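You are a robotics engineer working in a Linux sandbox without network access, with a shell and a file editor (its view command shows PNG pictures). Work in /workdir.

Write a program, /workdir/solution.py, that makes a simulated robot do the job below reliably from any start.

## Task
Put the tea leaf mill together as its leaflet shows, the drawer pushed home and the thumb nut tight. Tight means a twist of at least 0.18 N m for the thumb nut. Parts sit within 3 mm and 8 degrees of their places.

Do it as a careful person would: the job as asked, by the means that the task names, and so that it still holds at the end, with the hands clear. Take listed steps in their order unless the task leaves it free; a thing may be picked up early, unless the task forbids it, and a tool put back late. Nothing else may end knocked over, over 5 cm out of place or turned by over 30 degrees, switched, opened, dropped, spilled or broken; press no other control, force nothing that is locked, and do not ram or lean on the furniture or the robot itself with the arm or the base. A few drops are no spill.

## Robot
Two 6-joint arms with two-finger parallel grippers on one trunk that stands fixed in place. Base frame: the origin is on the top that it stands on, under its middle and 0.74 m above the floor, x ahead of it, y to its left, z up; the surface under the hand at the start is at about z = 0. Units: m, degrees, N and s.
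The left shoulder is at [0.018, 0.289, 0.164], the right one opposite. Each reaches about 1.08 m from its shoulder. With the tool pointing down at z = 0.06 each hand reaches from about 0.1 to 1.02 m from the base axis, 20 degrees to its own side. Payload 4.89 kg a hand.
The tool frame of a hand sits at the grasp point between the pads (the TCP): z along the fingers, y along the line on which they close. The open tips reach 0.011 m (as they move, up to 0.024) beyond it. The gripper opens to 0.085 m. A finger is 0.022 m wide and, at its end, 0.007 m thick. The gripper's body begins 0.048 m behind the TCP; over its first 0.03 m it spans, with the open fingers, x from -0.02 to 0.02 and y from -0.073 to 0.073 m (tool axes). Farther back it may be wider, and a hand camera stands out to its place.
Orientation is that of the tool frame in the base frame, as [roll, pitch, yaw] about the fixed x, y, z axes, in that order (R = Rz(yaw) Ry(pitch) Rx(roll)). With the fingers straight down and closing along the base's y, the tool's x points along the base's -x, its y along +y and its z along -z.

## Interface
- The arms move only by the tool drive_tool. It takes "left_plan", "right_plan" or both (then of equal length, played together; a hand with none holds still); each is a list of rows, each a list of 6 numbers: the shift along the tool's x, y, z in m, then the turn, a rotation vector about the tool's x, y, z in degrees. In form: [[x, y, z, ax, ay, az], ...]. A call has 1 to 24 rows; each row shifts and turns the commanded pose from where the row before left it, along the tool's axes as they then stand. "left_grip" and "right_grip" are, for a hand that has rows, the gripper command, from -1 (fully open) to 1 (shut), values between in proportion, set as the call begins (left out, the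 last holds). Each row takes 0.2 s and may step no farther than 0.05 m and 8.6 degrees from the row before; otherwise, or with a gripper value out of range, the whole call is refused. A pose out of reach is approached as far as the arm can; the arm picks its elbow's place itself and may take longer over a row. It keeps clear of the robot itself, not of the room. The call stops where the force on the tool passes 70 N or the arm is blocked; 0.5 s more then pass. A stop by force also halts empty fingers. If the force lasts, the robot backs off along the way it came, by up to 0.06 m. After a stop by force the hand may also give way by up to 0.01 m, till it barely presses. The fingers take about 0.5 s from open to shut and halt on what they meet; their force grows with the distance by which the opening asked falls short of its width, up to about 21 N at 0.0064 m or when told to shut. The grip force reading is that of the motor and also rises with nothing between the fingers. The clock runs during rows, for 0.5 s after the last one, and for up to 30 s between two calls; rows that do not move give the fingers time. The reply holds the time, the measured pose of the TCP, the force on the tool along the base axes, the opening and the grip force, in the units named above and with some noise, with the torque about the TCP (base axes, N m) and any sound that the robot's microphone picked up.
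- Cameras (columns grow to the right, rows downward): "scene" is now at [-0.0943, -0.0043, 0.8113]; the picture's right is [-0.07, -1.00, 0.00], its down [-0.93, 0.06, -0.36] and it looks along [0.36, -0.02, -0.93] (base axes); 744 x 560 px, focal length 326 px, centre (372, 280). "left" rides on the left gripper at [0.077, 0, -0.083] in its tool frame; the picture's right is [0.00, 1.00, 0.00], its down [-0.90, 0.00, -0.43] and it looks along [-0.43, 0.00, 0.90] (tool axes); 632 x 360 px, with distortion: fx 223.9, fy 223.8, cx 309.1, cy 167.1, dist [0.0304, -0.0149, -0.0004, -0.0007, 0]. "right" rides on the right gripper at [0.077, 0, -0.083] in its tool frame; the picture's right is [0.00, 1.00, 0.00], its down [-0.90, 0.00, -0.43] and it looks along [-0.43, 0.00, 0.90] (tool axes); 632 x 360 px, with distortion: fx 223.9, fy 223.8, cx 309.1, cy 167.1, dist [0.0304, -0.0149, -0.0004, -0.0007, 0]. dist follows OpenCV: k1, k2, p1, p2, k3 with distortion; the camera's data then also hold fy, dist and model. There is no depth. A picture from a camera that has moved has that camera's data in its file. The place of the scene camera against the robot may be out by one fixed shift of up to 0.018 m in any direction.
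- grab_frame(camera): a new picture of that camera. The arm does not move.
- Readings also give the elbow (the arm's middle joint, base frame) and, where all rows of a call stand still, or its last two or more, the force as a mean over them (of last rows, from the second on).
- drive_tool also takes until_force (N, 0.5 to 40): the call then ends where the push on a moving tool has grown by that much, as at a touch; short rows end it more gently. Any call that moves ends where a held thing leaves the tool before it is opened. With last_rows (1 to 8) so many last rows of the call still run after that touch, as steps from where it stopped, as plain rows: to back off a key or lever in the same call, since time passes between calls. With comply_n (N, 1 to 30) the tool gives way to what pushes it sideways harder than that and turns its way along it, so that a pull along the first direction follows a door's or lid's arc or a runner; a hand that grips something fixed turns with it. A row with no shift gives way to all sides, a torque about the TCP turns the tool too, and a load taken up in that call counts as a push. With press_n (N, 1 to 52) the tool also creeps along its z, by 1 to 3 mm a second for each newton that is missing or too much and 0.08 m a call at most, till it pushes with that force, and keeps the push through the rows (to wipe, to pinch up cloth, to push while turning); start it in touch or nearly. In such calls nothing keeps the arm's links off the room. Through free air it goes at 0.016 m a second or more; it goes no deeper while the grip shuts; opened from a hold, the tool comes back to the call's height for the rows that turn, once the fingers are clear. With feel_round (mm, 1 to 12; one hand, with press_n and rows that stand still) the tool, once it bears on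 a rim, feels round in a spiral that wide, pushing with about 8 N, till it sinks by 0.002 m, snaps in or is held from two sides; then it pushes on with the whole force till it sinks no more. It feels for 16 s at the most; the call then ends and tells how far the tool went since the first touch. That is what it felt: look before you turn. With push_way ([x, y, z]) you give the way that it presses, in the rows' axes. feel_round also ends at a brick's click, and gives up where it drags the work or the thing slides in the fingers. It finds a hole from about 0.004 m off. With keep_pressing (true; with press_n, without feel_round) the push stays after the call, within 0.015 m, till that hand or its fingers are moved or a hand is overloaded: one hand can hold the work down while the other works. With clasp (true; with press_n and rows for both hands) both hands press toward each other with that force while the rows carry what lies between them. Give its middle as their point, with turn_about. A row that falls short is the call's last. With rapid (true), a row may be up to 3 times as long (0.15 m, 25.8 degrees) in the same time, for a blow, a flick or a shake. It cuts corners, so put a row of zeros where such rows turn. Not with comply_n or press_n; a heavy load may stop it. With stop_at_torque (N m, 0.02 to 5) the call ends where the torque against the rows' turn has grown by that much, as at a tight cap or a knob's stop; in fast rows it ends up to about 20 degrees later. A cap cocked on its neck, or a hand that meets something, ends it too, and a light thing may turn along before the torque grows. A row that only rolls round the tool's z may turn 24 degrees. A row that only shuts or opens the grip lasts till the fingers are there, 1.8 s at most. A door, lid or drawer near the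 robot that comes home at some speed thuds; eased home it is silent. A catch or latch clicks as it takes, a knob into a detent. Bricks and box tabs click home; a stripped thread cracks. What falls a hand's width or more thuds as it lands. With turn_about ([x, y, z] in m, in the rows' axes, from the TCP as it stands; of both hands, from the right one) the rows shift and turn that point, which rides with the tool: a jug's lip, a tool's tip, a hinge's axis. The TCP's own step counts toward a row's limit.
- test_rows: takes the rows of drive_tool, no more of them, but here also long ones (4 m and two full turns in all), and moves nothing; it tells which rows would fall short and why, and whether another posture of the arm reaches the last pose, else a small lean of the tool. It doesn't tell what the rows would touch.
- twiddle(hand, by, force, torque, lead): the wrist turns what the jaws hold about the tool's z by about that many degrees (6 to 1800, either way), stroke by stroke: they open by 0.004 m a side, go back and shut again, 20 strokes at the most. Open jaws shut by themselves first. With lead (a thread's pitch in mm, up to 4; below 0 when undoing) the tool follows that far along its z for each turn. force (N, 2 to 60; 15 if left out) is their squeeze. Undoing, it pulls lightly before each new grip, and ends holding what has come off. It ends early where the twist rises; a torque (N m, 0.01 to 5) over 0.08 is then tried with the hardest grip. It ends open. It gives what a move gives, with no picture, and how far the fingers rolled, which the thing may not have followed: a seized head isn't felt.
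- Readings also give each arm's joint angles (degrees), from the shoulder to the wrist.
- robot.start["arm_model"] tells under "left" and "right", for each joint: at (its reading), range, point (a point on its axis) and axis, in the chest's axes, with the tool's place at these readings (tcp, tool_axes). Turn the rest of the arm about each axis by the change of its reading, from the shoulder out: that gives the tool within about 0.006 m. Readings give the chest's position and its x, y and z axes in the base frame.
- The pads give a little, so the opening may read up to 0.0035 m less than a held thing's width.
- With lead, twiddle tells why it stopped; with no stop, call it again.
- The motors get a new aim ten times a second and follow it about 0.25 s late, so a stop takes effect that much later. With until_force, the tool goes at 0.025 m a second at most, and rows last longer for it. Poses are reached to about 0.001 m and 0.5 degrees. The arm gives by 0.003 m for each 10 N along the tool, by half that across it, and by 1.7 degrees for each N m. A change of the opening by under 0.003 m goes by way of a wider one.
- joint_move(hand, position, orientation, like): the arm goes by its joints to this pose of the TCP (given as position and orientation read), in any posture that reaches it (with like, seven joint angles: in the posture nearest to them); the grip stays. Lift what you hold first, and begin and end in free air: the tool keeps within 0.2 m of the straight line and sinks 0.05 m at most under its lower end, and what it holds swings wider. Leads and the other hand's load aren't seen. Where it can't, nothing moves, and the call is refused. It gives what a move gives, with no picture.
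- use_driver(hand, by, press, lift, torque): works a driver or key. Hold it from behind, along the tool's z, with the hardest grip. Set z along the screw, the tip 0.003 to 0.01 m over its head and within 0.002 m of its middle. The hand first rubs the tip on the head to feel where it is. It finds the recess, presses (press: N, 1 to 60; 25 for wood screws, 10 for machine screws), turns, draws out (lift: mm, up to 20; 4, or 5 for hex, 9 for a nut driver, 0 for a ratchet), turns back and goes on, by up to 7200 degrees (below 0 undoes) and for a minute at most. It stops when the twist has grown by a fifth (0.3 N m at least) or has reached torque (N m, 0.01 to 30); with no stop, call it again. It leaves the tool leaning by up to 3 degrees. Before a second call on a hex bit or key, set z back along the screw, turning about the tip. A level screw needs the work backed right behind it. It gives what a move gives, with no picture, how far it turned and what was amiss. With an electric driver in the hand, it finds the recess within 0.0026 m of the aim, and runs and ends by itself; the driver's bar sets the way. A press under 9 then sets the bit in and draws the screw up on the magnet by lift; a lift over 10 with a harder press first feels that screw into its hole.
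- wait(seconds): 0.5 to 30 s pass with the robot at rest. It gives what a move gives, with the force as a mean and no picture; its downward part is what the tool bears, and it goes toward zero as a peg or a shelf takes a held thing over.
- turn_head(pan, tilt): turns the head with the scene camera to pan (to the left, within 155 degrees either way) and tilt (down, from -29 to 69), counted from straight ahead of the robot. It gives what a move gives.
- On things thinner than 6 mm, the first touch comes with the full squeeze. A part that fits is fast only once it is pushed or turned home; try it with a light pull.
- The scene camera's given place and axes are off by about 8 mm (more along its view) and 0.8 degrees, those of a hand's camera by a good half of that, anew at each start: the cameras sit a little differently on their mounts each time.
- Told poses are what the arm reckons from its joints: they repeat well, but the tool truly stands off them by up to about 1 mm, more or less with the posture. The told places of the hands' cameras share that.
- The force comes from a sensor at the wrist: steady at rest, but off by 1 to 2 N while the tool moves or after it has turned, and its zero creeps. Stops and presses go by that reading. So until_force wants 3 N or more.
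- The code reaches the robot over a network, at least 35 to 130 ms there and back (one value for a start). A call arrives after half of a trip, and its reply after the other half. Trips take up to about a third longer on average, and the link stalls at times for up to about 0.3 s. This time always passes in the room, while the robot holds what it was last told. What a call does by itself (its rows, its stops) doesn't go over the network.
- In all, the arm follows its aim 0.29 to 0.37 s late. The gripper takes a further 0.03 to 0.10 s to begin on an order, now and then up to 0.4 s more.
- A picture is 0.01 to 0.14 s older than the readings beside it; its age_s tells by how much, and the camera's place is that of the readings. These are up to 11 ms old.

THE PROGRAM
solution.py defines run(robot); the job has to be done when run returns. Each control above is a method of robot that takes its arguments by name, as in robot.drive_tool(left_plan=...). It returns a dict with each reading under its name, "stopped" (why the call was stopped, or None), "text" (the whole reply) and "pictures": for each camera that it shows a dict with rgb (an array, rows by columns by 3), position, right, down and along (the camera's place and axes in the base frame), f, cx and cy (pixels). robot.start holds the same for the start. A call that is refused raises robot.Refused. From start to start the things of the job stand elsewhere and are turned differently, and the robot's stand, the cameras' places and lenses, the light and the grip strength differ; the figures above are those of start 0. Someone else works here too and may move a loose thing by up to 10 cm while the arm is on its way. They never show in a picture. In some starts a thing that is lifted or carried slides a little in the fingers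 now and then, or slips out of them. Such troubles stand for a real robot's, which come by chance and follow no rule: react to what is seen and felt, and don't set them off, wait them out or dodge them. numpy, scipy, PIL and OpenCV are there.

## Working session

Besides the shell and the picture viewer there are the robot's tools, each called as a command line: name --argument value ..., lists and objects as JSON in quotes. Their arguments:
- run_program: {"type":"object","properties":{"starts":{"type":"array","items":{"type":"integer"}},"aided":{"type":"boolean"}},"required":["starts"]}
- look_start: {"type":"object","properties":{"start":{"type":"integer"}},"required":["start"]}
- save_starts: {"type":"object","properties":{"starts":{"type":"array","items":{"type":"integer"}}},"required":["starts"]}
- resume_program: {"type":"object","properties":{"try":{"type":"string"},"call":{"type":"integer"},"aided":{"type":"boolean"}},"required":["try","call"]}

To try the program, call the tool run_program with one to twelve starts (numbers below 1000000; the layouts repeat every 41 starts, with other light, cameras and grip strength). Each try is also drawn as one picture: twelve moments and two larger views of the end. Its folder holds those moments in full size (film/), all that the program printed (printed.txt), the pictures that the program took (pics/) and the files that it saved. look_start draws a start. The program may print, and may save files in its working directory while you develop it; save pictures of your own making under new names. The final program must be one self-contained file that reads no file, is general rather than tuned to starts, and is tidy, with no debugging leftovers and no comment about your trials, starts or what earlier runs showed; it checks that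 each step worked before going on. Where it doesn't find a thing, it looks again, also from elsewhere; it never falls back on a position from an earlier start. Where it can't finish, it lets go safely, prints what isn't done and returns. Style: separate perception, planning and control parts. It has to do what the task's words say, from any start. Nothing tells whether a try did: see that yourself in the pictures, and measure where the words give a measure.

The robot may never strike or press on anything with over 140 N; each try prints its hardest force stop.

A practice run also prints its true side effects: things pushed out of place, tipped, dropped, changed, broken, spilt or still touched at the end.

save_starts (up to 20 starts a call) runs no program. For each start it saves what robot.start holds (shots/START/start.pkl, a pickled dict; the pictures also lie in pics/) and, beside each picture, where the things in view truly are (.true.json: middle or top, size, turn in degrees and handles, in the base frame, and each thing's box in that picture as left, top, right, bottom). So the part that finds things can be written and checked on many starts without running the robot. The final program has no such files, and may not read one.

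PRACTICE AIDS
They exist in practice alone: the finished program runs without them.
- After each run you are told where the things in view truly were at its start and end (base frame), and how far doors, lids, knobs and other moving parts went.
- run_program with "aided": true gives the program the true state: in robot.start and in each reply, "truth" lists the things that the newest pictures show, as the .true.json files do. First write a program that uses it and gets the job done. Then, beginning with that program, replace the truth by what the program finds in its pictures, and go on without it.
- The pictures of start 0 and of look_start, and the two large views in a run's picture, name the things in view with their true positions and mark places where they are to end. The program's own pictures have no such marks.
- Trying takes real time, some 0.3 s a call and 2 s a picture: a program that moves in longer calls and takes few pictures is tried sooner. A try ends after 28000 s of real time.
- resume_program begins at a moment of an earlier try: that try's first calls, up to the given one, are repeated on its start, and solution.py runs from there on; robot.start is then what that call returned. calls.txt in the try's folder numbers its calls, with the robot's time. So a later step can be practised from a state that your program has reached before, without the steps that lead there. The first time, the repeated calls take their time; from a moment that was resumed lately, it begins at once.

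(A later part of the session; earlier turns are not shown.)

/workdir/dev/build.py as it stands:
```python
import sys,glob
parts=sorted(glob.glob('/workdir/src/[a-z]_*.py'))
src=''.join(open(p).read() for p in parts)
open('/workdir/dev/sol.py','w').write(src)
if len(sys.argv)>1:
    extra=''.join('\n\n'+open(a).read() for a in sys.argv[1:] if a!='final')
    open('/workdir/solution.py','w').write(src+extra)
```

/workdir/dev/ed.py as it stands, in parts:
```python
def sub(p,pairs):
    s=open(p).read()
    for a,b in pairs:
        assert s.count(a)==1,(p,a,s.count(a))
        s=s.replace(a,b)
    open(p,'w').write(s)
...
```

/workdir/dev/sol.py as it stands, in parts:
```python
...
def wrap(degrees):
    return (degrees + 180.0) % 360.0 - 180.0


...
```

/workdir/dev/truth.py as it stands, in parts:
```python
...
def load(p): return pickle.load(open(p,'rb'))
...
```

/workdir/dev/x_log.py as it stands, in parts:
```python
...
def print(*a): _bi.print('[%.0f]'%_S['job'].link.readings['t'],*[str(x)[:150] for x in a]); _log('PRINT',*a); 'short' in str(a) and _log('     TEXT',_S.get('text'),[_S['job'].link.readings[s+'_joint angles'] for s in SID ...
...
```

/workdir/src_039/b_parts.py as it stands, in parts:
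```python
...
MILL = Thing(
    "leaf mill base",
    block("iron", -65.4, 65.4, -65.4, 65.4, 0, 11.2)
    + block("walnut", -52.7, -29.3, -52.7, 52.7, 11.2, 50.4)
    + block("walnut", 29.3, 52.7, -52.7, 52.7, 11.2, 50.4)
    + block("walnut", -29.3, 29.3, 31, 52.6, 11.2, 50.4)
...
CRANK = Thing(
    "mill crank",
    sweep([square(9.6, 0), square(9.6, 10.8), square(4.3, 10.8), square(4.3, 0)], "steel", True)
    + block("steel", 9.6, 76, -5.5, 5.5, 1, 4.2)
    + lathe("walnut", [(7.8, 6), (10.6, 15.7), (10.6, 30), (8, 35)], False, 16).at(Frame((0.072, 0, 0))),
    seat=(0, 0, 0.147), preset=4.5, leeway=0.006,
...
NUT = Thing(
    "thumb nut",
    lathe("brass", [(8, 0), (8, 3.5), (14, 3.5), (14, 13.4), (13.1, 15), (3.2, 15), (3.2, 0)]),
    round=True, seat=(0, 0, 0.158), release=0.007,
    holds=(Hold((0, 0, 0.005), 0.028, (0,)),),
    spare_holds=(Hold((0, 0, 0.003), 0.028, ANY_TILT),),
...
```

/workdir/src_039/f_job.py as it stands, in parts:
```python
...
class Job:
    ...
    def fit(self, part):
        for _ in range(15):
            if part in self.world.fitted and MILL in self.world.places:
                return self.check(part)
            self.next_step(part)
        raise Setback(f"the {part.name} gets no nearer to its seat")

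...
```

```bash
cd /workdir && grep -n "^>>\|PRINT\|ATTITUDE\|left the tool" runs/039_start9/log.txt | cut -c1-170
```

```text
2:>> survey
18:>> calibrate right
38:>> find_front 
42:>> turn_mill right [203.0, 137.0, 225.0, 161.0, 0.0] score 0.009
56:>> find_front
78:>> calibrate left
97:>> take left [280.0, 417.0, 31.0, 3.0, -32.0] score 0.015 drawer
112:>> park left drawer
123:>> take right [354.0, 1.0, 31.0, 4.0, -32.0] score 0.015 drawer
139:>> slide_in right [117.0, 168.0, 44.0, 161.0, -32.0] score -0.000 drawer
160:>> push_home   
167:>> check powder drawer
168:>> seating powder drawer
174:>> take right [135.0, 249.0, 27.0, 180.0, -42.0] score 0.004 cone
191:>> put_on right [195.0, 129.0, 102.0, 225.0, -42.0] score 0.015 cone
204:>> check burr cone
205:>> seating burr cone
211:>> take right [368.0, 265.0, 32.0, -30.0, -32.0] score 0.015 ring
225:  #186 t361.1 drive_tool r 12 rows  [400.9, 246.7, 180.0, -29.7, -32.3] F [0.0, -0.2, 0.3] M [0.04, -0.02, -0.02] o 0.0 stopped in row 11 (right hand): the held thing
226:PRINT Setback: stopped in row 11 (right hand): the held thing left the tool; the commanded pose is now the measured one
229:>> seek burr ring
233:>> inspect burr ring
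256:     ATTITUDE ('ring', [393.9, 244.2, 0.0, 0.0, 0.0, -3.0]) true [0.394, 0.244, 0.01] tilt 0 yaw -108.0
257:>> take right [395.0, 239.0, 32.0, -75.0, -32.0] score 0.014 ring
272:>> put_on right [205.0, 132.0, 107.0, -75.0, -32.0] score 0.015 ring
284:>> check burr ring
285:>> seating burr ring
291:>> take right [210.0, -229.0, 47.0, -15.0, 0.0] score 0.009 hopper
305:  #252 t483.4 drive_tool r 11 rows  [210.3, -228.6, 196.5, -15.2, 0.3] F [0.6, 0.0, 0.6] M [0.0, 0.1, 0.0] o 0.0 stopped in row 11 (right hand): the held thing left t
306:PRINT Setback: stopped in row 11 (right hand): the held thing left the tool; the commanded pose is now the measured one
309:>> seek copper hopper
313:>> inspect copper hopper
335:     ATTITUDE ('hopper', [213.5, -182.8, 0.0, 0.0, 0.0, 2.0]) true [0.214, -0.183, 0.025] tilt 0 yaw -95.0
336:>> take right [214.0, -183.0, 47.0, -30.0, 0.0] score 0.015 hopper
351:>> put_on right [205.0, 137.0, 128.0, -30.0, -0.0] score 0.015 hopper
364:>> check copper hopper
365:>> seating copper hopper
370:>> take right [374.0, -189.0, 38.0, -15.0, 0.0] score 0.015 lid
385:>> put_on right [205.0, 138.0, 163.0, -15.0, -0.0] score 0.015 lid
398:>> check hopper lid
399:>> seating hopper lid
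404:>> take right [131.0, 4.0, 26.0, 204.0, 0.0] score 0.005 crank
420:>> put_on right [205.0, 139.0, 172.0, 75.0, -0.0] score 0.014 crank
432:>> check mill crank
433:>> seating mill crank
438:>> take right [134.0, -308.0, 27.0, 60.0, -50.0] score 0.014 nut
452:  #368 t684.7 drive_tool r 13 rows  [160.1, -260.2, 118.2, 60.2, -49.5] F [-0.4, -0.4, -0.5] M [0.0, -0.02, 0.01] o 0.0 stopped in row 9 (right hand): the held thing 
453:PRINT Setback: stopped in row 9 (right hand): the held thing left the tool; the commanded pose is now the measured one
456:>> seek thumb nut
460:>> inspect thumb nut
487:     ATTITUDE ('nut(X180)', [105.8, -255.5, 0.0, 0.0, 0.0, -0.7]) true [0.105, -0.256, 0.008] tilt 180 yaw -162.0
488:>> take right [117.0, -249.0, 24.0, 30.0, -57.0] score 0.014 nut(X80)
503:>> park right nut(X80)
514:>> inspect thumb nut
538:     ATTITUDE ('nut(X90)', [195.6, -176.9, 0.0, 0.0, 0.0, 49.0]) true [0.196, -0.177, 0.014] tilt 90 yaw 48.0
539:>> take right [209.0, -188.0, 25.0, -41.0, -55.0] score 0.015 nut
553:  #458 t853.1 drive_tool r 14 rows  [249.8, -225.1, 152.0, -41.5, -54.6] F [0.1, 0.4, -0.4] M [0.0, 0.0, 0.03] o 0.0 stopped in row 11 (right hand): the held thing le
554:PRINT Setback: stopped in row 11 (right hand): the held thing left the tool; the commanded pose is now the measured one
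557:>> seek thumb nut
561:>> inspect thumb nut
585:     ATTITUDE ('nut(X180)', [223.1, -157.5, 0.0, 0.0, 0.0, 4.0]) true [0.223, -0.157, 0.008] tilt 180 yaw 27.0
586:>> take right [236.0, -161.0, 24.0, -15.0, -57.0] score 0.015 nut(X80)
601:>> park right nut(X80)
613:>> inspect thumb nut
637:     ATTITUDE ('nut(X90)', [230.7, -143.5, 0.0, 0.0, 0.0, 46.6]) true [0.231, -0.143, 0.014] tilt 90 yaw 45.0
638:>> take right [243.0, -155.0, 25.0, -43.0, -55.0] score 0.015 nut
653:>> park right nut
664:>> inspect thumb nut
688:     ATTITUDE ('nut', [230.2, -139.7, 0.0, 0.0, 0.0, 0.1]) true [0.23, -0.14, 0.008] tilt 0 yaw 102.0
689:>> take right [230.0, -140.0, 29.0, -15.0, 0.0] score 0.015 nut
704:>> put_on right [206.0, 140.0, 186.0, -88.0, -0.0] score 0.013 nut
721:>> tighten   
759:>> check thumb nut
760:>> seating thumb nut
765:>> check powder drawer
766:>> seating powder drawer
771:PRINT end; calls 648 pictures 142 real 2392 s cpu 169 s
```

```bash
cd /workdir && awk '/>> tighten/,/>> check thumb/' runs/039_start1/log.txt | grep -v "^     TEXT" | sed 's/drive_tool r //; s/twiddle r 0 rows.*1.25}/TW/' | cut -c1-260 | head -48; echo;  awk '/>> tighten/,/>> check thumb/' runs/039_start5/log.txt | grep -v "^     TEXT" | grep "stop_at\|twid"| sed 's/drive_tool r //; s/twiddle r 0 rows.*1.25}/TW/' | cut -c1-260
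```

```text
>> tighten   
  #259 t469.7 drive_tool l 16 rows {'stop_at_torque': 0.1} [201.7, -195.9, 193.1, 11.4, 0.2] F [-3.1, -1.4, 2.2] M [0.25, -0.42, 0.09] o 0.0274 stopped in row 6 (left hand): the torque grew by the amount asked; the commanded pose is now the measured one {'stop
  #260 t477.7 twiddle l 0 rows {'by': 90, 'force': 15, 'torque': 0.25, 'lead': 1.25} [201.1, -196.7, 192.8, -77.8, 0.2] F [-6.8, -3.3, 5.9] M [0.61, -0.85, 0.25] o 0.0411  {'fingers rolled': 90.0, 'strokes': 2}
  #261 t478.8 drive_tool l 2 rows {'left_grip': -0.04} [201.1, -196.0, 192.8, -77.8, 0.2] F [-6.7, -3.8, 5.4] M [0.67, -0.83, 0.24] o 0.0444  
  #262 t481.6 drive_tool l 10 rows  [201.1, -196.2, 192.8, 85.1, -0.0] F [0.0, -0.4, -0.2] M [0.06, 0.0, 0.0] o 0.0444  
  #264 t482.8 drive_tool l 2 rows  [201.1, -195.3, 187.8, 85.0, 0.1] F [-0.2, -0.4, -0.3] M [0.08, -0.03, 0.0] o 0.0444  
  #265 t484.3 drive_tool l 3 rows {'left_grip': 1.0} [201.1, -195.2, 188.1, 85.0, -0.0] F [0.1, -0.2, -0.2] M [0.03, -0.03, -0.01] o 0.0281  
  #266 t486.1 drive_tool l 16 rows {'stop_at_torque': 0.1} [202.1, -195.4, 187.7, 25.5, 0.0] F [-2.2, -2.1, 3.2] M [0.26, -0.35, 0.05] o 0.0281 stopped in row 5 (left hand): the torque grew by the amount asked; the commanded pose is now the measured one {'stop
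  #267 t493.8 twiddle l 0 rows {'by': 90, 'force': 15, 'torque': 0.25, 'lead': 1.25} [201.7, -196.6, 187.5, -63.7, 0.1] F [-6.1, -3.5, 5.5] M [0.61, -0.78, 0.22] o 0.0414  {'fingers rolled': 90.0, 'strokes': 2}
  #268 t494.9 drive_tool l 2 rows {'left_grip': -0.04} [201.7, -196.6, 187.5, -63.7, 0.1] F [-6.4, -3.7, 5.6] M [0.63, -0.81, 0.21] o 0.0444  
  #269 t497.6 drive_tool l 9 rows  [201.5, -196.1, 187.3, 85.2, -0.3] F [-0.3, 0.3, 0.0] M [-0.04, -0.02, -0.01] o 0.0444  
  #271 t498.6 drive_tool l 1 rows  [201.2, -196.4, 188.3, 84.6, 0.3] F [-0.3, 0.0, 0.5] M [0.0, -0.03, -0.01] o 0.0444  
  #272 t500.1 drive_tool l 3 rows {'left_grip': 1.0} [200.9, -196.4, 188.5, 84.6, 0.3] F [-1.0, 0.4, 0.8] M [-0.04, 0.05, 0.01] o 0.0278  
  #273 t501.9 drive_tool l 16 rows {'stop_at_torque': 0.1} [200.7, -196.1, 188.2, 14.0, -0.0] F [-3.5, -1.9, 3.3] M [0.29, -0.36, 0.1] o 0.0278 stopped in row 6 (left hand): the torque grew by the amount asked; the commanded pose is now the measured one {'stop
  #274 t509.9 twiddle l 0 rows {'by': 90, 'force': 15, 'torque': 0.25, 'lead': 1.25} [201.1, -195.8, 188.1, -75.0, -0.0] F [-6.8, -3.5, 6.0] M [0.61, -0.85, 0.24] o 0.0414  {'fingers rolled': 90.0, 'strokes': 2}
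  #275 t511.1 drive_tool l 2 rows {'left_grip': -0.04} [201.1, -195.8, 188.0, -75.0, -0.0] F [-6.5, -3.5, 6.2] M [0.62, -0.82, 0.24] o 0.0448  
  #276 t513.8 drive_tool l 10 rows  [201.2, -196.1, 188.0, 85.1, 0.1] F [0.4, 0.1, 0.3] M [-0.02, 0.06, 0.0] o 0.0448  
  #278 t514.8 drive_tool l 1 rows  [201.2, -196.1, 188.0, 85.1, 0.1] F [0.1, -0.1, 0.1] M [0.02, 0.01, 0.0] o 0.0448  
  #279 t516.4 drive_tool l 3 rows {'left_grip': 1.0} [201.3, -196.0, 188.1, 85.1, 0.1] F [0.1, 0.2, 0.6] M [0.04, -0.03, 0.02] o 0.0278  
  #280 t518.3 drive_tool l 17 rows {'stop_at_torque': 0.1} [201.3, -196.0, 187.9, 15.3, 0.1] F [-2.2, -1.3, 3.6] M [0.2, -0.3, 0.07] o 0.0278 stopped in row 6 (left hand): the torque grew by the amount asked; the commanded pose is now the measured one {'stoppe
  #281 t526.0 twiddle l 0 rows {'by': 90, 'force': 15, 'torque': 0.25, 'lead': 1.25} [201.3, -196.1, 187.7, -73.6, 0.1] F [-6.5, -3.8, 5.6] M [0.66, -0.82, 0.23] o 0.0414  {'fingers rolled': 90.0, 'strokes': 2}
  #282 t527.1 drive_tool l 2 rows {'left_grip': -0.04} [201.3, -196.1, 187.6, -73.6, 0.1] F [-6.4, -3.5, 5.5] M [0.61, -0.81, 0.22] o 0.0444  
  #283 t529.7 drive_tool l 9 rows  [201.3, -196.3, 187.6, 84.8, 0.2] F [0.0, 0.2, 0.7] M [-0.03, 0.01, 0.0] o 0.0444  
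  #285 t530.7 drive_tool l 1 rows  [201.0, -195.0, 187.4, 85.3, -0.3] F [0.3, 0.5, 0.2] M [-0.08, 0.05, 0.0] o 0.0444  
  #286 t532.4 drive_tool l 3 rows {'left_grip': 1.0} [201.1, -195.0, 187.7, 85.3, -0.4] F [0.3, 0.7, 1.2] M [-0.11, -0.08, 0.0] o 0.0266  
  #287 t534.2 drive_tool l 17 rows {'stop_at_torque': 0.1} [201.9, -195.6, 187.4, 15.4, -0.0] F [-2.7, -1.3, 3.7] M [0.19, -0.48, 0.11] o 0.0266 stopped in row 6 (left hand): the torque grew by the amount asked; the commanded pose is now the measured one {'sto
  #288 t541.9 twiddle l 0 rows {'by': 90, 'force': 15, 'torque': 0.25, 'lead': 1.25} [201.4, -196.7, 187.1, -72.7, -0.0] F [-6.6, -3.3, 4.9] M [0.59, -0.85, 0.25] o 0.0411  {'fingers rolled': 90.0, 'strokes': 2}
  #289 t543.0 drive_tool l 2 rows {'left_grip': -0.04} [201.4, -196.7, 187.1, -72.7, -0.0] F [-6.6, -3.3, 5.0] M [0.6, -0.83, 0.24] o 0.044  
  #290 t545.7 drive_tool l 9 rows  [201.4, -196.5, 187.5, 84.8, -0.3] F [-0.3, 0.4, 0.1] M [-0.05, -0.04, 0.01] o 0.044  
  #292 t546.7 drive_tool l 1 rows  [201.4, -195.5, 187.0, 84.8, -0.3] F [-0.3, -0.2, 0.2] M [0.03, -0.06, 0.01] o 0.044  
  #293 t548.2 drive_tool l 3 rows {'left_grip': 1.0} [201.3, -195.5, 187.4, 84.7, 0.2] F [-0.5, 0.5, 0.3] M [-0.04, 0.03, -0.02] o 0.0278  
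  #294 t550.1 drive_tool l 16 rows {'stop_at_torque': 0.1} [201.5, -195.8, 187.2, 21.2, 0.1] F [-2.5, -1.3, 2.4] M [0.19, -0.34, 0.06] o 0.0278 stopped in row 5 (left hand): the torque grew by the amount asked; the commanded pose is now the measured one {'stop
  #295 t557.8 twiddle l 0 rows {'by': 90, 'force': 15, 'torque': 0.25, 'lead': 1.25} [201.2, -196.2, 187.2, -68.6, 0.1] F [-6.8, -3.9, 5.6] M [0.68, -0.84, 0.22] o 0.0414  {'fingers rolled': 90.0, 'strokes': 2}
  #296 t558.9 drive_tool l 2 rows {'left_grip': -0.04} [201.2, -196.2, 187.2, -68.6, 0.1] F [-6.5, -3.6, 5.2] M [0.63, -0.81, 0.21] o 0.0444  
  #297 t561.5 drive_tool l 9 rows  [201.0, -195.5, 187.2, 85.2, 0.3] F [-0.3, 0.0, 0.1] M [0.0, -0.03, 0.01] o 0.0444  
  #299 t562.7 drive_tool l 1 rows  [201.3, -196.3, 186.8, 85.2, -0.1] F [-0.7, 0.6, 0.0] M [-0.09, -0.08, 0.0] o 0.0444  
  #300 t564.2 drive_tool l 3 rows {'left_grip': 1.0} [201.1, -196.4, 187.3, 85.2, -0.2] F [-3.5, 0.0, 0.6] M [-0.02, -0.03, 0.01] o 0.0278  
  #301 t566.1 drive_tool l 17 rows {'stop_at_torque': 0.1} [200.5, -195.9, 187.1, 18.3, -0.2] F [-2.9, -1.0, 2.1] M [0.17, -0.29, 0.06] o 0.0278 stopped in row 6 (left hand): the torque grew by the amount asked; the commanded pose is now the measured one {'sto
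  #302 t573.8 twiddle l 0 rows {'by': 90, 'force': 15, 'torque': 0.25, 'lead': 1.25} [200.8, -195.7, 186.9, -71.1, 0.2] F [-6.4, -3.8, 5.4] M [0.66, -0.79, 0.22] o 0.0414  {'fingers rolled': 90.0, 'strokes': 2}
  #303 t575.6 drive_tool l 2 rows {'left_grip': -0.04} [200.8, -195.7, 186.9, -71.1, 0.2] F [-6.8, -4.0, 5.4] M [0.68, -0.85, 0.22] o 0.0448  
  #304 t578.2 drive_tool l 9 rows  [200.9, -195.8, 186.9, 84.8, -0.1] F [0.4, -0.1, -0.2] M [0.0, 0.04, -0.01] o 0.0448  
  #306 t579.2 drive_tool l 1 rows  [202.1, -195.9, 186.9, 85.3, -0.1] F [0.2, 0.1, -0.7] M [-0.01, 0.04, -0.01] o 0.0448  
  #307 t580.7 drive_tool l 3 rows {'left_grip': 1.0} [201.1, -195.9, 187.5, 85.3, 0.0] F [-0.4, 0.0, -0.3] M [0.0, -0.02, 0.0] o 0.0281  
  #308 t582.5 drive_tool l 17 rows {'stop_at_torque': 0.1} [201.0, -196.0, 187.3, 20.8, 0.0] F [-2.6, -1.1, 3.4] M [0.22, -0.33, 0.09] o 0.0281 stopped in row 6 (left hand): the torque grew by the amount asked; the commanded pose is now the measured one {'stop
  #309 t590.2 twiddle l 0 rows {'by': 90, 'force': 15, 'torque': 0.25, 'lead': 1.25} [201.0, -196.0, 187.2, -67.0, -0.2] F [-6.7, -3.8, 5.4] M [0.65, -0.84, 0.21] o 0.0422  {'fingers rolled': 90.0, 'strokes': 2}
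  #310 t591.4 drive_tool l 2 rows {'left_grip': -0.04} [201.1, -196.0, 187.2, -67.0, -0.2] F [-6.9, -3.6, 5.3] M [0.62, -0.88, 0.22] o 0.044  
  #311 t593.9 drive_tool l 9 rows  [201.2, -196.0, 186.9, 85.0, 0.1] F [-0.1, 0.5, -0.2] M [-0.08, -0.01, 0.0] o 0.044  
  #313 t594.9 drive_tool l 1 rows  [201.4, -195.9, 187.7, 85.0, 0.1] F [0.3, 0.0, 0.0] M [0.0, 0.04, -0.02] o 0.044  

  #212 t390.6 17 rows {'stop_at_torque': 0.1} [196.2, -115.0, 192.5, -107.6, 0.1] F [-11.6, -1.3, 4.5] M [0.2, -1.49, 0.07] o 0.028  
  #218 t404.8 17 rows {'stop_at_torque': 0.1} [196.3, -115.8, 187.2, -107.9, 0.2] F [-8.6, -4.8, 2.4] M [0.14, -1.52, 0.06] o 0.028  
  #224 t418.4 16 rows {'stop_at_torque': 0.1} [196.1, -115.8, 186.3, -107.6, 0.2] F [-8.7, -4.5, 2.8] M [0.18, -1.43, 0.04] o 0.028  
  #230 t432.6 17 rows {'stop_at_torque': 0.1} [195.5, -116.1, 187.1, -107.7, 0.1] F [-8.9, -4.5, 2.6] M [0.11, -1.31, 0.03] o 0.028  
  #236 t446.1 17 rows {'stop_at_torque': 0.1} [195.8, -115.1, 187.2, -107.6, 0.1] F [-10.6, -0.1, 1.9] M [0.12, -1.44, 0.05] o 0.028  
  #242 t459.3 16 rows {'stop_at_torque': 0.1} [195.8, -115.6, 187.1, -108.0, -0.1] F [-10.9, -1.2, 4.8] M [0.12, -1.41, 0.06] o 0.028  
  #248 t471.9 17 rows {'stop_at_torque': 0.1} [195.8, -115.4, 186.8, -107.5, -0.1] F [-11.4, -0.3, 1.6] M [0.13, -1.55, 0.01] o 0.028  
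  #254 t481.9 17 rows {'stop_at_torque': 0.1} [195.5, -115.4, 187.6, 108.7, 0.1] F [-1.1, -0.3, 0.9] M [0.01, -0.22, -0.14] o 0.028 stopped in row 7 (right hand): the torque grew by the amount asked; the commanded pose is now the measured one {'stopped in row 
  #255 t496.9 TW [195.5, -115.2, 187.5, 91.1, -0.0] F [-1.5, -0.1, 0.5] M [0.0, -0.17, 0.0] o 0.0424 the twist at the wrist rose to the torque asked for {'fingers rolled': 39.0, 'strokes': 2}
```

```bash
cd /workdir && export OMP_NUM_THREADS=1; awk '/>> put_on.*crank/,/>> take/' runs/039_start5/log.txt | sed 's/drive_tool r //' | cut -c1-250; grep -n "preset" src_0*/b_parts.py | grep seat=; python3 - <<'E'
import sys; sys.path.insert(0,'dev')
from data import *
for r in sorted(glob.glob('runs/0[12]*'))+sorted(glob.glob('runs/03[0-2]*'))+['runs/039_start5']:
    fs=sorted(glob.glob(r+'/v*.pkl')); row=[]
    for f in fs[-12:]:
        T={t['name']:t for t in load(f).get('truth') or []}
        if CRANK.name in T and MILL.name in T and abs(T[CRANK.name]['centre'][2]-.165)<.003: row.append(int(wrap(T[CRANK.name]['yaw']-T[MILL.name]['yaw'])))
    if row: print(r,row)
print(T[NUT.name]); print(T[CRANK.name])
E
```

```text
>> put_on right [195.0, -114.0, 173.0, 177.0, -0.0] score 0.014 crank
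  #177 t328.0 12 rows  [195.7, -113.8, 226.1, 177.7, 0.2] F [1.7, 0.4, -1.3] M [-0.05, 0.23, -0.03] o 0.02  
  #178 picture v045 right
     load:  s0.92 slip [0.0, 0.0, 0.0] true-used [0.8, 0.3, 0.2] tilt 0/0
     shown: base c0.63 s0.82 v1.0 e[-0.1, -0.1] y-2.0 ; missing []
  #179 t330.7 7 rows {'until_force': 5.0} [195.7, -114.3, 204.3, 175.6, 0.1] F [-0.1, -0.3, -0.2] M [0.02, -0.06, -0.01] o 0.02  
  #180 picture v046 right
     load:  s0.91 slip [0.0, 0.0, 0.0] true-used [0.7, -0.5, 0.0] tilt 0/0
     shown: base c0.62 s0.83 v0.9 e[-0.1, 0.2] y-0.3 ; missing []
  #181 t332.4 2 rows {'until_force': 5.0} [196.2, -115.5, 203.4, 177.0, -0.3] F [-0.1, 0.3, -0.9] M [-0.07, -0.04, -0.01] o 0.02  
  #182 picture v047 right
     load:  s0.91 slip [0.0, 0.0, 0.0] true-used [0.2, -0.4, 0.2] tilt 1/0
     shown: base c0.63 s0.85 v0.9 e[0.8, -0.1] y-0.4 ; missing []
  #183 t335.3 8 rows {'until_force': 12, 'comply_n': 1.5} [196.1, -114.8, 173.5, 177.0, 0.1] F [-1.5, -2.3, 5.9] M [0.1, 0.01, 0.02] o 0.02  
  #184 t337.1 2 rows {'right_grip': 0.15} [196.1, -114.8, 173.5, 176.9, 0.1] F [-0.2, -0.2, 0.0] M [0.04, -0.03, 0.03] o 0.0364  
  #186 t338.7 4 rows  [196.4, -115.2, 223.4, 177.4, 0.1] F [0.3, -0.5, -0.9] M [0.12, 0.03, 0.0] o 0.0364  
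>> check mill crank
>> seating mill crank
  #188 t344.4 24 rows  [175.0, -85.6, 278.1, -11.2, 11.0] F [-6.1, -0.3, 0.9] M [0.12, -0.8, 0.08] o 0.0364  
  #190 t347.6 12 rows  [166.3, -73.0, 302.1, -97.2, 15.9] F [-10.2, -0.4, 1.5] M [0.24, -1.3, 0.43] o 0.0364  
  #191 picture v048 right
     shown: base c0.57 s0.74 v1.0 e[0.0, 0.4] y-0.4 | nut c0.96 s1.00 v1.0 e[-0.7, 2.2] ; missing []
     seat: mill crank out 3.1 true [0.7, 1.2, -9.0, 0.0, 0.0, -1.0] tilt 8
>> take right [345.0, -307.0, 29.0, -90.0, 0.0] score 0.015 nut
src_030/b_parts.py:109:    seat=(0, 0, 0.147), preset=2.5,
src_032/b_parts.py:175:    seat=(0, 0, 0.147), preset=4.5, leeway=0.006,
src_037/b_parts.py:171:    seat=(0, 0, 0.147), preset=4.5, leeway=0.006,
src_038/b_parts.py:171:    seat=(0, 0, 0.147), preset=4.5, leeway=0.006,
src_039/b_parts.py:171:    seat=(0, 0, 0.147), preset=4.5, leeway=0.006,
runs/018_start17 [-2, -2]
runs/019_start38 [-2, -2]
runs/019_start8 [10]
runs/028_start8 [-1, -1, -1, -1, -1, -1, -2, -2, -2]
runs/029_start8 [-4, -4, -4, -4, -4, -5, -7, -7]
runs/030_start1 [-3, -3]
runs/030_start10 [-3, -3]
runs/030_start11 [-3, -3]
runs/030_start14 [-3, -3]
runs/030_start3 [-2, -2]
runs/030_start4 [-3, -3]
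runs/030_start5 [-4, -4]
runs/030_start7 [-1, -1]
runs/030_start9 [-3, -3]
runs/032_start12 [5, 5, 5, 5, 5, 5, 5, 5, 5, 4, -3, -3]
runs/032_start13 [-3, -3]
runs/032_start15 [-1, -1]
runs/032_start16 [-3, -3]
runs/032_start17 [-2, -2]
runs/032_start18 [-2, -2]
runs/032_start2 [-3, -3]
runs/032_start20 [-1, -1]
runs/032_start21 [-1, -1]
runs/039_start5 [-3, -3]
{'name': 'thumb nut', 'centre': [0.196, -0.115, 0.166], 'size': [0.028, 0.028, 0.015], 'yaw': -14.0, 'tilt': 0, 'foot_top_z': [0.159, 0.174]}
{'name': 'mill crank', 'centre': [0.16, -0.109, 0.165], 'size': [0.093, 0.022, 0.035], 'yaw': 169.0, 'tilt': 0, 'foot_top_z': [0.147, 0.182]}
```

```bash
cd /workdir && export OMP_NUM_THREADS=1; grep -n "Not done" /tmp/mock.txt | cut -c1-60; grep -c "!there is no clear\|cannot be reached\|no room" /tmp/mock.txt; grep "!there is no clear\|cannot be reached\|no room\|nearer" /tmp/mock.txt | cut -c1-400; awk '{split($4,a,"/"); if (a[2]>20) print $1,$2,$4}' /tmp/mock.txt | tr '\n' ';'
```

```text
59:36 t352 c138 cpu9/1 cone:r low rest-30 | crank:r relay t0
2
32 t516 c191 cpu19/7 turn r -25 | drawer:l | cone:r rest-30 | FALL ring(X90) | !left the tool | seek ring | !there is no clear way | seek ring | ring:r relay t-55
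36 t352 c138 cpu9/1 cone:r low rest-30 | crank:r relay t0 rest-29 | nut:r relay t-50 rest-29 | FALL nut(X90) | !left the tool | seek nut | !the thumb nut cannot be reached where it seems to be | seek nut | !the thumb nut cannot be reached where it seems to be | seek nut | !the thumb nut cannot be reached where it seems to be | seek nut | !the thumb nut cannot be reached where it seems to be | !Not
8 t542 cpu51/36;5 t560 cpu38/26;23 t631 cpu33/23;21 t571 cpu39/27;34 t474 cpu42/36;17 t400 cpu49/41;
```

```bash
cd /workdir && export OMP_NUM_THREADS=1; python3 - <<'E'
import sys; sys.path.insert(0,'dev')
from ed import *
sub('src/f_job.py',[("""        for _ in range(15):
            if arm.roll""","""        for _ in range(25):
            if arm.roll""")])
E
python3 dev/build.py; python3 dev/m_dbg.py 4f 36 2>&1 | tail; python3 dev/m_dbg.py 5f 36 2>&1 | tail -7 | cut -c1-600
```

```text
36 t533 c192 cpu16/2 cone:r low rest-30 | crank:r relay t0 rest-29 | FALL crank(X-90) | !left the tool | seek crank | crank(X-90):r relay t-32 rest-29 | crank:r relay t-55 rest-29 | nut:r relay t-50 rest-29
nut(X90) at [ 0.147 -0.385  0.   ] 39.52285605474961 mill [0.158 0.006 0.   ] 37.0 wall 0.52 leaflet [ 0.49  -0.057  0.   ] [('leaflet', [0.49, -0.06]), ('base', [0.16, 0.01]), ('nut(X90)', [0.15, -0.38])]
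right direct [(-51.2, 'shoulder', -63, -50, 0.028), (-52.4, 'shoulder', 43, -230, 0.028), (-55.3, 'shoulder', 43, -230, 0.028), (-71.1, 'shoulder', -55, -50, 0.028), (-71.7, 'shoulder', 35, -230, 0.028), (-74.1, 'shoulder', 35, -230, 0.028)]
right fetch [(-27.0, 'base', -50, 39, 0.015), (-54.2, 'shoulder', -32, 39, 0.015), (-87.4, 'shoulder', -50, -50, 0.028), (-94.5, 'upper', -50, 129, 0.028), (-109.2, 'links', -32, 129, 0.028), (-122.8, 'shoulder', -32, -50, 0.028)]
left direct [(-44.7, 'other', -63, -50, 0.028), (-44.8, 'other', -55, -50, 0.028), (-44.9, 'other', -47, -50, 0.028), (-45.0, 'other', 43, -230, 0.028), (-45.3, 'other', 35, -230, 0.028), (-46.2, 'other', -40, -50, 0.028)]
left fetch [(-27.0, 'other', -50, 39, 0.015), (-46.1, 'other', -50, -50, 0.028), (-48.1, 'other', -32, -50, 0.028), (-51.1, 'other', -32, 39, 0.015), (-69.5, 'other', 0, -140, 0.015), (-76.0, 'other', -50, -230, 0.028)]
at_seat True
```

```bash
cd /workdir && export OMP_NUM_THREADS=1; python3 dev/build.py dev/x_log.py && cp -r src src_040
```

```text
(no output)
```

run_program --starts '[60,63,77,55,66,47,57,62,53,54,56,58]' --aided true

```text
start 60: the program ran to its end; ended at 597 s after 307 calls; force stops 0; side effects: none; picture: runs/040_start60/film.png
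truly, at the start (base frame, m): leaf mill base middle [0.364, 0.075, 0.085], turned -90.0 degrees; powder drawer middle [0.28, 0.204, 0.017], turned 111.0 degrees; burr cone middle [0.226, 0.369, 0.013], turned -18.0 degrees; burr ring middle [0.22, 0.064, 0.01], turned 94.0 degrees; copper hopper middle [0.233, -0.257, 0.025], turned 105.0 degrees; hopper lid middle [0.168, -0.348, 0.011], turned -89.0 degrees; mill crank middle [0.133, -0.091, 0.018], turned 153.0 degrees; thumb nut middle [0.291, -0.083, 0.008], turned 87.0 degrees; leaflet middle [0.584, 0.078, 0.133], turned -93.0 degrees
truly, at the end (base frame, m): leaf mill base middle [0.363, 0.033, 0.085], turned -68.0 degrees; powder drawer middle [0.345, 0.025, 0.031], turned -68.0 degrees; burr cone middle [0.364, 0.033, 0.088], turned -19.0 degrees; burr ring middle [0.363, 0.033, 0.085], turned 93.0 degrees; copper hopper middle [0.363, 0.033, 0.106], turned 105.0 degrees; hopper lid middle [0.363, 0.033, 0.136], turned -90.0 degrees; mill crank middle [0.24, -0.062, 0.011], turned 107.0 degrees; thumb nut middle [0.291, -0.083, 0.008], turned 87.0 degrees; leaflet middle [0.584, 0.078, 0.133], turned -93.0 degrees
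[66] Setback: the leaf mill base has moved
[404] Setback: the mill crank has slipped out of the fingers
[446] Setback: the mill crank has moved
[465] Setback: the mill crank has moved
[496] Setback: the mill crank has moved
[513] Setback: the mill crank has moved
[546] Setback: the mill crank has moved
[565] Setback: the mill crank has moved
[597] Setback: the mill crank has moved
[597] Not done: mill crank, thumb nut
[597] end; calls 307 pictures 75 real 1029 s cpu 145 s

start 63: the program ran to its end; ended at 826 s after 419 calls; force stops 0; side effects: none; picture: runs/040_start63/film.png
truly, at the start (base frame, m): leaf mill base middle [0.249, -0.004, 0.085], turned 95.0 degrees; powder drawer middle [0.132, 0.203, 0.017], turned -51.0 degrees; burr cone middle [0.328, 0.317, 0.013], turned 11.0 degrees; burr ring middle [0.122, 0.053, 0.01], turned 123.0 degrees; copper hopper middle [0.295, 0.141, 0.025], turned 0.0 degrees; hopper lid middle [0.382, 0.012, 0.011], turned 17.0 degrees; mill crank middle [0.423, -0.144, 0.018], turned 111.0 degrees; thumb nut middle [0.036, -0.103, 0.008], turned 11.0 degrees; leaflet middle [0.602, -0.01, 0.133], turned -89.0 degrees
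truly, at the end (base frame, m): leaf mill base middle [0.223, -0.025, 0.085], turned 70.0 degrees; powder drawer middle [0.243, -0.032, 0.031], turned 70.0 degrees; burr cone middle [0.223, -0.025, 0.088], turned 10.0 degrees; burr ring middle [0.224, -0.026, 0.085], turned 3.0 degrees; copper hopper middle [0.224, -0.025, 0.106], turned 0.0 degrees; hopper lid middle [0.224, -0.025, 0.136], turned 16.0 degrees; mill crank middle [0.237, 0.008, 0.165], turned 67.0 degrees; thumb nut middle [0.223, -0.025, 0.166], turned 35.0 degrees; leaflet middle [0.602, -0.01, 0.133], turned -89.0 degrees
[454] Setback: the copper hopper has moved
[826] end; calls 419 pictures 78 real 1716 s cpu 131 s

start 77: the program ran to its end; ended at 691 s after 348 calls; force stops 0; side effects: none; picture: runs/040_start77/film.png
truly, at the start (base frame, m): leaf mill base middle [0.158, 0.006, 0.085], turned 37.0 degrees; powder drawer middle [0.34, 0.264, 0.017], turned 48.0 degrees; burr cone middle [0.145, 0.278, 0.013], turned 95.0 degrees; burr ring middle [0.396, 0.063, 0.01], turned 95.0 degrees; copper hopper middle [0.376, -0.141, 0.025], turned 142.0 degrees; hopper lid middle [0.442, -0.369, 0.011], turned 59.0 degrees; mill crank middle [0.259, -0.289, 0.018], turned 76.0 degrees; thumb nut middle [0.179, -0.352, 0.008], turned 176.0 degrees; leaflet middle [0.586, -0.065, 0.133], turned -95.0 degrees
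truly, at the end (base frame, m): leaf mill base middle [0.157, 0.005, 0.085], turned 36.0 degrees; powder drawer middle [0.169, -0.012, 0.031], turned 36.0 degrees; burr cone middle [0.157, 0.005, 0.088], turned 91.0 degrees; burr ring middle [0.157, 0.006, 0.085], turned 153.0 degrees; copper hopper middle [0.158, 0.006, 0.106], turned 141.0 degrees; hopper lid middle [0.157, 0.006, 0.136], turned 52.0 degrees; mill crank middle [0.187, 0.026, 0.165], turned 34.0 degrees; thumb nut middle [0.157, 0.005, 0.166], turned -107.0 degrees; leaflet middle [0.586, -0.065, 0.133], turned -95.0 degrees
[318] Setback: the mill crank did not get to the table
[691] end; calls 348 pictures 71 real 1518 s cpu 94 s

start 55: the program ran to its end; ended at 850 s after 417 calls; force stops 0; side effects: none; picture: runs/040_start55/film.png
truly, at the start (base frame, m): leaf mill base middle [0.268, -0.038, 0.085], turned 64.0 degrees; powder drawer middle [0.158, 0.16, 0.017], turned -100.0 degrees; burr cone middle [0.18, 0.237, 0.013], turned -137.0 degrees; burr ring middle [0.285, 0.292, 0.01], turned 145.0 degrees; hopper lid middle [0.389, -0.27, 0.011], turned 90.0 degrees; mill crank middle [0.186, -0.241, 0.018], turned 179.0 degrees; thumb nut middle [0.055, -0.191, 0.008], turned -97.0 degrees; leaflet middle [0.491, 0.079, 0.133], turned -84.0 degrees
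truly, at the end (base frame, m): leaf mill base middle [0.27, -0.04, 0.085], turned 33.0 degrees; powder drawer middle [0.282, -0.057, 0.031], turned 33.0 degrees; copper hopper middle [0.269, -0.039, 0.106], turned 77.0 degrees; hopper lid middle [0.27, -0.04, 0.136], turned 88.0 degrees; mill crank middle [0.301, -0.021, 0.165], turned 31.0 degrees; thumb nut middle [0.27, -0.04, 0.166], turned 141.0 degrees; leaflet middle [0.491, 0.079, 0.133], turned -84.0 degrees
[345] Setback: stopped in row 11 (right hand): the held thing left the tool; the commanded pose is now the measured one
[598] Setback: stopped in row 12 (left hand): the held thing left the tool; the commanded pose is now the measured one
[850] end; calls 417 pictures 87 real 1813 s cpu 146 s

start 66: the program ran to its end; ended at 635 s after 324 calls; force stops 0; side effects: none; picture: runs/040_start66/film.png
truly, at the start (base frame, m): leaf mill base middle [0.279, -0.124, 0.085], turned 3.0 degrees; powder drawer middle [0.115, 0.198, 0.017], turned -40.0 degrees; burr cone middle [0.465, 0.27, 0.013], turned -141.0 degrees; copper hopper middle [0.406, -0.057, 0.025], turned 154.0 degrees; mill crank middle [0.357, 0.146, 0.018], turned 114.0 degrees; thumb nut middle [0.241, -0.24, 0.008], turned -84.0 degrees; leaflet middle [0.566, -0.095, 0.133], turned -92.0 degrees
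truly, at the end (base frame, m): leaf mill base middle [0.249, -0.1, 0.085], turned 27.0 degrees; powder drawer middle [0.258, -0.119, 0.031], turned 27.0 degrees; burr cone middle [0.249, -0.101, 0.088], turned -138.0 degrees; burr ring middle [0.249, -0.101, 0.085], turned -114.0 degrees; copper hopper middle [0.25, -0.101, 0.106], turned 154.0 degrees; hopper lid middle [0.25, -0.1, 0.136], turned 137.0 degrees; mill crank middle [0.281, -0.084, 0.165], turned 26.0 degrees; thumb nut middle [0.249, -0.1, 0.166], turned -63.0 degrees; leaflet middle [0.566, -0.095, 0.133], turned -92.0 degrees
[34] Setback: the mill has moved
[634] end; calls 324 pictures 65 real 1265 s cpu 102 s

start 47: the program ran to its end; ended at 1014 s after 511 calls; force stops 0; side effects: none; picture: runs/040_start47/film.png
truly, at the start (base frame, m): leaf mill base middle [0.297, 0.054, 0.085], turned 106.0 degrees; powder drawer middle [0.064, 0.196, 0.017], turned 91.0 degrees; burr cone middle [0.279, 0.243, 0.013], turned 56.0 degrees; burr ring middle [0.065, 0.091, 0.01], turned 7.0 degrees; copper hopper middle [0.277, -0.115, 0.025], turned 144.0 degrees; hopper lid middle [0.142, -0.225, 0.011], turned -124.0 degrees; mill crank middle [0.393, -0.256, 0.018], turned 179.0 degrees; thumb nut middle [0.206, -0.344, 0.008], turned -80.0 degrees; leaflet middle [0.565, 0.026, 0.133], turned -81.0 degrees
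truly, at the end (base frame, m): leaf mill base middle [0.346, 0.124, 0.085], turned 153.0 degrees; powder drawer middle [0.355, 0.143, 0.031], turned 153.0 degrees; burr cone middle [0.346, 0.125, 0.088], turned 58.0 degrees; burr ring middle [0.346, 0.125, 0.085], turned 4.0 degrees; copper hopper middle [0.346, 0.125, 0.106], turned 155.0 degrees; hopper lid middle [0.346, 0.125, 0.136], turned -131.0 degrees; mill crank middle [0.314, 0.142, 0.165], turned 151.0 degrees; thumb nut middle [0.346, 0.124, 0.166], turned 14.0 degrees; leaflet middle [0.565, 0.026, 0.133], turned -81.0 degrees
[142] Setback: the part met something on its way to the mill
[147] Setback: the part met something on its way to the mill
[350] Setback: stopped in row 11 (right hand): the held thing left the tool; the commanded pose is now the measured one
[568] Setback: stopped in row 11 (right hand): the held thing left the tool; the commanded pose is now the measured one
[686] Setback: stopped in row 7 (right hand): the held thing left the tool; the commanded pose is now the measured one
[1014] end; calls 511 pictures 110 real 2100 s cpu 178 s

start 57: the program ran to its end; ended at 609 s after 303 calls; force stops 0; side effects: none; picture: runs/040_start57/film.png
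truly, at the start (base frame, m): leaf mill base middle [0.384, -0.098, 0.085], turned 97.0 degrees; powder drawer middle [0.135, -0.179, 0.017], turned 8.0 degrees; burr cone middle [0.31, 0.201, 0.013], turned 96.0 degrees; burr ring middle [0.218, 0.01, 0.01], turned -3.0 degrees; copper hopper middle [0.27, -0.347, 0.025], turned -70.0 degrees; hopper lid middle [0.358, -0.268, 0.011], turned -174.0 degrees; mill crank middle [0.324, 0.118, 0.018], turned -23.0 degrees; thumb nut middle [0.266, -0.081, 0.008], turned -57.0 degrees; leaflet middle [0.603, -0.09, 0.133], turned -84.0 degrees
truly, at the end (base frame, m): leaf mill base middle [0.359, -0.124, 0.085], turned 47.0 degrees; powder drawer middle [0.373, -0.139, 0.031], turned 47.0 degrees; burr cone middle [0.359, -0.125, 0.088], turned 93.0 degrees; burr ring middle [0.359, -0.125, 0.085], turned 27.0 degrees; copper hopper middle [0.359, -0.125, 0.106], turned -70.0 degrees; hopper lid middle [0.359, -0.125, 0.136], turned -174.0 degrees; mill crank middle [0.385, -0.099, 0.165], turned 44.0 degrees; thumb nut middle [0.359, -0.124, 0.166], turned 106.0 degrees; leaflet middle [0.603, -0.09, 0.133], turned -84.0 degrees
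[609] end; calls 303 pictures 61 real 1268 s cpu 98 s

start 62: the program ran to its end; ended at 890 s after 448 calls; force stops 0; side effects: none; picture: runs/040_start62/film.png
truly, at the start (base frame, m): leaf mill base middle [0.208, -0.165, 0.085], turned -68.0 degrees; powder drawer middle [0.214, 0.153, 0.017], turned -171.0 degrees; burr cone middle [0.318, 0.232, 0.013], turned -59.0 degrees; burr ring middle [0.285, 0.33, 0.01], turned 38.0 degrees; copper hopper middle [0.053, -0.257, 0.025], turned 155.0 degrees; hopper lid middle [0.337, -0.311, 0.011], turned 24.0 degrees; mill crank middle [0.428, -0.071, 0.018], turned 126.0 degrees; leaflet middle [0.605, -0.061, 0.133], turned -89.0 degrees
truly, at the end (base frame, m): leaf mill base middle [0.211, -0.166, 0.085], turned -96.0 degrees; powder drawer middle [0.19, -0.165, 0.031], turned -96.0 degrees; burr ring middle [0.211, -0.166, 0.085], turned 17.0 degrees; copper hopper middle [0.211, -0.167, 0.106], turned 137.0 degrees; hopper lid middle [0.211, -0.166, 0.136], turned 19.0 degrees; mill crank middle [0.206, -0.202, 0.165], turned -98.0 degrees; thumb nut middle [0.211, -0.166, 0.166], turned 118.0 degrees
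[274] Setback: stopped in row 12 (right hand): the held thing left the tool; the commanded pose is now the measured one
[540] Setback: the mill crank has moved
[575] Setback: stopped in row 11 (right hand): the held thing left the tool; the commanded pose is now the measured one
[889] end; calls 448 pictures 93 real 1674 s cpu 151 s

start 53: the program ran to its end; ended at 597 s after 318 calls; force stops 0; side effects: none; picture: runs/040_start53/film.png
truly, at the start (base frame, m): leaf mill base middle [0.335, 0.004, 0.085], turned -130.0 degrees; powder drawer middle [0.2, 0.163, 0.017], turned 96.0 degrees; burr cone middle [0.352, 0.292, 0.013], turned 129.0 degrees; burr ring middle [0.334, 0.362, 0.01], turned 17.0 degrees; copper hopper middle [0.27, -0.388, 0.025], turned -72.0 degrees; hopper lid middle [0.295, -0.172, 0.011], turned 70.0 degrees; mill crank middle [0.4, -0.18, 0.018], turned 69.0 degrees; leaflet middle [0.584, -0.093, 0.133], turned -82.0 degrees
truly, at the end (base frame, m): leaf mill base middle [0.353, 0.073, 0.085], turned -104.0 degrees; powder drawer middle [0.333, 0.078, 0.031], turned -104.0 degrees; burr cone middle [0.353, 0.073, 0.088], turned 133.0 degrees; burr ring middle [0.353, 0.073, 0.085], turned 21.0 degrees; copper hopper middle [0.353, 0.073, 0.106], turned -68.0 degrees; hopper lid middle [0.354, 0.073, 0.136], turned 72.0 degrees; mill crank middle [0.343, 0.038, 0.165], turned -107.0 degrees; thumb nut middle [0.353, 0.073, 0.166], turned -160.0 degrees; leaflet middle [0.584, -0.093, 0.133], turned -82.0 degrees
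[32] Setback: the mill has moved
[597] end; calls 318 pictures 65 real 1310 s cpu 79 s

start 54: the program ran to its end; ended at 576 s after 304 calls; force stops 0; side effects: none; picture: runs/040_start54/film.png
truly, at the start (base frame, m): leaf mill base middle [0.162, -0.009, 0.085], turned 28.0 degrees; powder drawer middle [0.2, 0.168, 0.017], turned 98.0 degrees; burr cone middle [0.368, 0.383, 0.013], turned -68.0 degrees; burr ring middle [0.381, 0.071, 0.01], turned -37.0 degrees; copper hopper middle [0.263, -0.366, 0.025], turned -31.0 degrees; hopper lid middle [0.302, -0.072, 0.011], turned 85.0 degrees; mill crank middle [0.294, -0.195, 0.018], turned 154.0 degrees; thumb nut middle [0.205, -0.139, 0.008], turned -82.0 degrees; leaflet middle [0.616, 0.087, 0.133], turned -87.0 degrees
truly, at the end (base frame, m): leaf mill base middle [0.165, -0.011, 0.085], turned -22.0 degrees; powder drawer middle [0.157, -0.03, 0.031], turned -22.0 degrees; burr cone middle [0.165, -0.01, 0.088], turned -70.0 degrees; burr ring middle [0.164, -0.011, 0.085], turned -52.0 degrees; copper hopper middle [0.165, -0.011, 0.106], turned -32.0 degrees; hopper lid middle [0.165, -0.011, 0.136], turned 86.0 degrees; mill crank middle [0.198, -0.024, 0.165], turned -23.0 degrees; thumb nut middle [0.165, -0.011, 0.166], turned 3.0 degrees; leaflet middle [0.616, 0.087, 0.133], turned -87.0 degrees
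[576] end; calls 304 pictures 60 real 1122 s cpu 100 s

start 56: the program ran to its end; ended at 726 s after 376 calls; force stops 0; side effects: none; picture: runs/040_start56/film.png
truly, at the start (base frame, m): leaf mill base middle [0.313, 0.028, 0.085], turned -161.0 degrees; powder drawer middle [0.139, 0.008, 0.017], turned -84.0 degrees; burr cone middle [0.167, 0.317, 0.013], turned -48.0 degrees; burr ring middle [0.185, 0.158, 0.01], turned 106.0 degrees; copper hopper middle [0.434, -0.231, 0.025], turned 65.0 degrees; hopper lid middle [0.207, -0.32, 0.011], turned 58.0 degrees; mill crank middle [0.301, -0.221, 0.018], turned 10.0 degrees; thumb nut middle [0.339, -0.325, 0.008], turned 143.0 degrees; leaflet middle [0.597, -0.088, 0.133], turned -87.0 degrees
truly, at the end (base frame, m): leaf mill base middle [0.313, 0.027, 0.085], turned 171.0 degrees; powder drawer middle [0.316, 0.047, 0.031], turned 171.0 degrees; burr cone middle [0.313, 0.027, 0.088], turned -67.0 degrees; burr ring middle [0.313, 0.028, 0.085], turned 103.0 degrees; copper hopper middle [0.314, 0.028, 0.106], turned 62.0 degrees; hopper lid middle [0.314, 0.027, 0.136], turned 127.0 degrees; mill crank middle [0.278, 0.034, 0.165], turned 169.0 degrees; thumb nut middle [0.313, 0.027, 0.166], turned -3.0 degrees; leaflet middle [0.597, -0.088, 0.133], turned -87.0 degrees
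[726] end; calls 376 pictures 63 real 1571 s cpu 92 s

start 58: the program ran to its end; ended at 557 s after 289 calls; force stops 0; side effects: none; picture: runs/040_start58/film.png
truly, at the start (base frame, m): leaf mill base middle [0.203, -0.055, 0.085], turned 56.0 degrees; powder drawer middle [0.253, 0.126, 0.017], turned 37.0 degrees; burr cone middle [0.398, 0.169, 0.013], turned 59.0 degrees; burr ring middle [0.271, 0.275, 0.01], turned 56.0 degrees; copper hopper middle [0.392, 0.01, 0.025], turned -179.0 degrees; hopper lid middle [0.403, -0.369, 0.011], turned -26.0 degrees; mill crank middle [0.338, -0.204, 0.018], turned 31.0 degrees; thumb nut middle [0.315, -0.355, 0.008], turned 52.0 degrees; leaflet middle [0.55, -0.075, 0.133], turned -92.0 degrees
truly, at the end (base frame, m): leaf mill base middle [0.202, -0.053, 0.085], turned 53.0 degrees; powder drawer middle [0.218, -0.066, 0.031], turned 53.0 degrees; burr cone middle [0.202, -0.053, 0.088], turned 56.0 degrees; burr ring middle [0.202, -0.053, 0.085], turned 40.0 degrees; copper hopper middle [0.203, -0.053, 0.106], turned 179.0 degrees; hopper lid middle [0.202, -0.053, 0.136], turned -28.0 degrees; mill crank middle [0.224, -0.025, 0.165], turned 51.0 degrees; thumb nut middle [0.202, -0.053, 0.166], turned 42.0 degrees; leaflet middle [0.55, -0.075, 0.133], turned -92.0 degrees
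[136] Setback: the burr cone is not where it was
[557] end; calls 289 pictures 60 real 1215 s cpu 85 s
```

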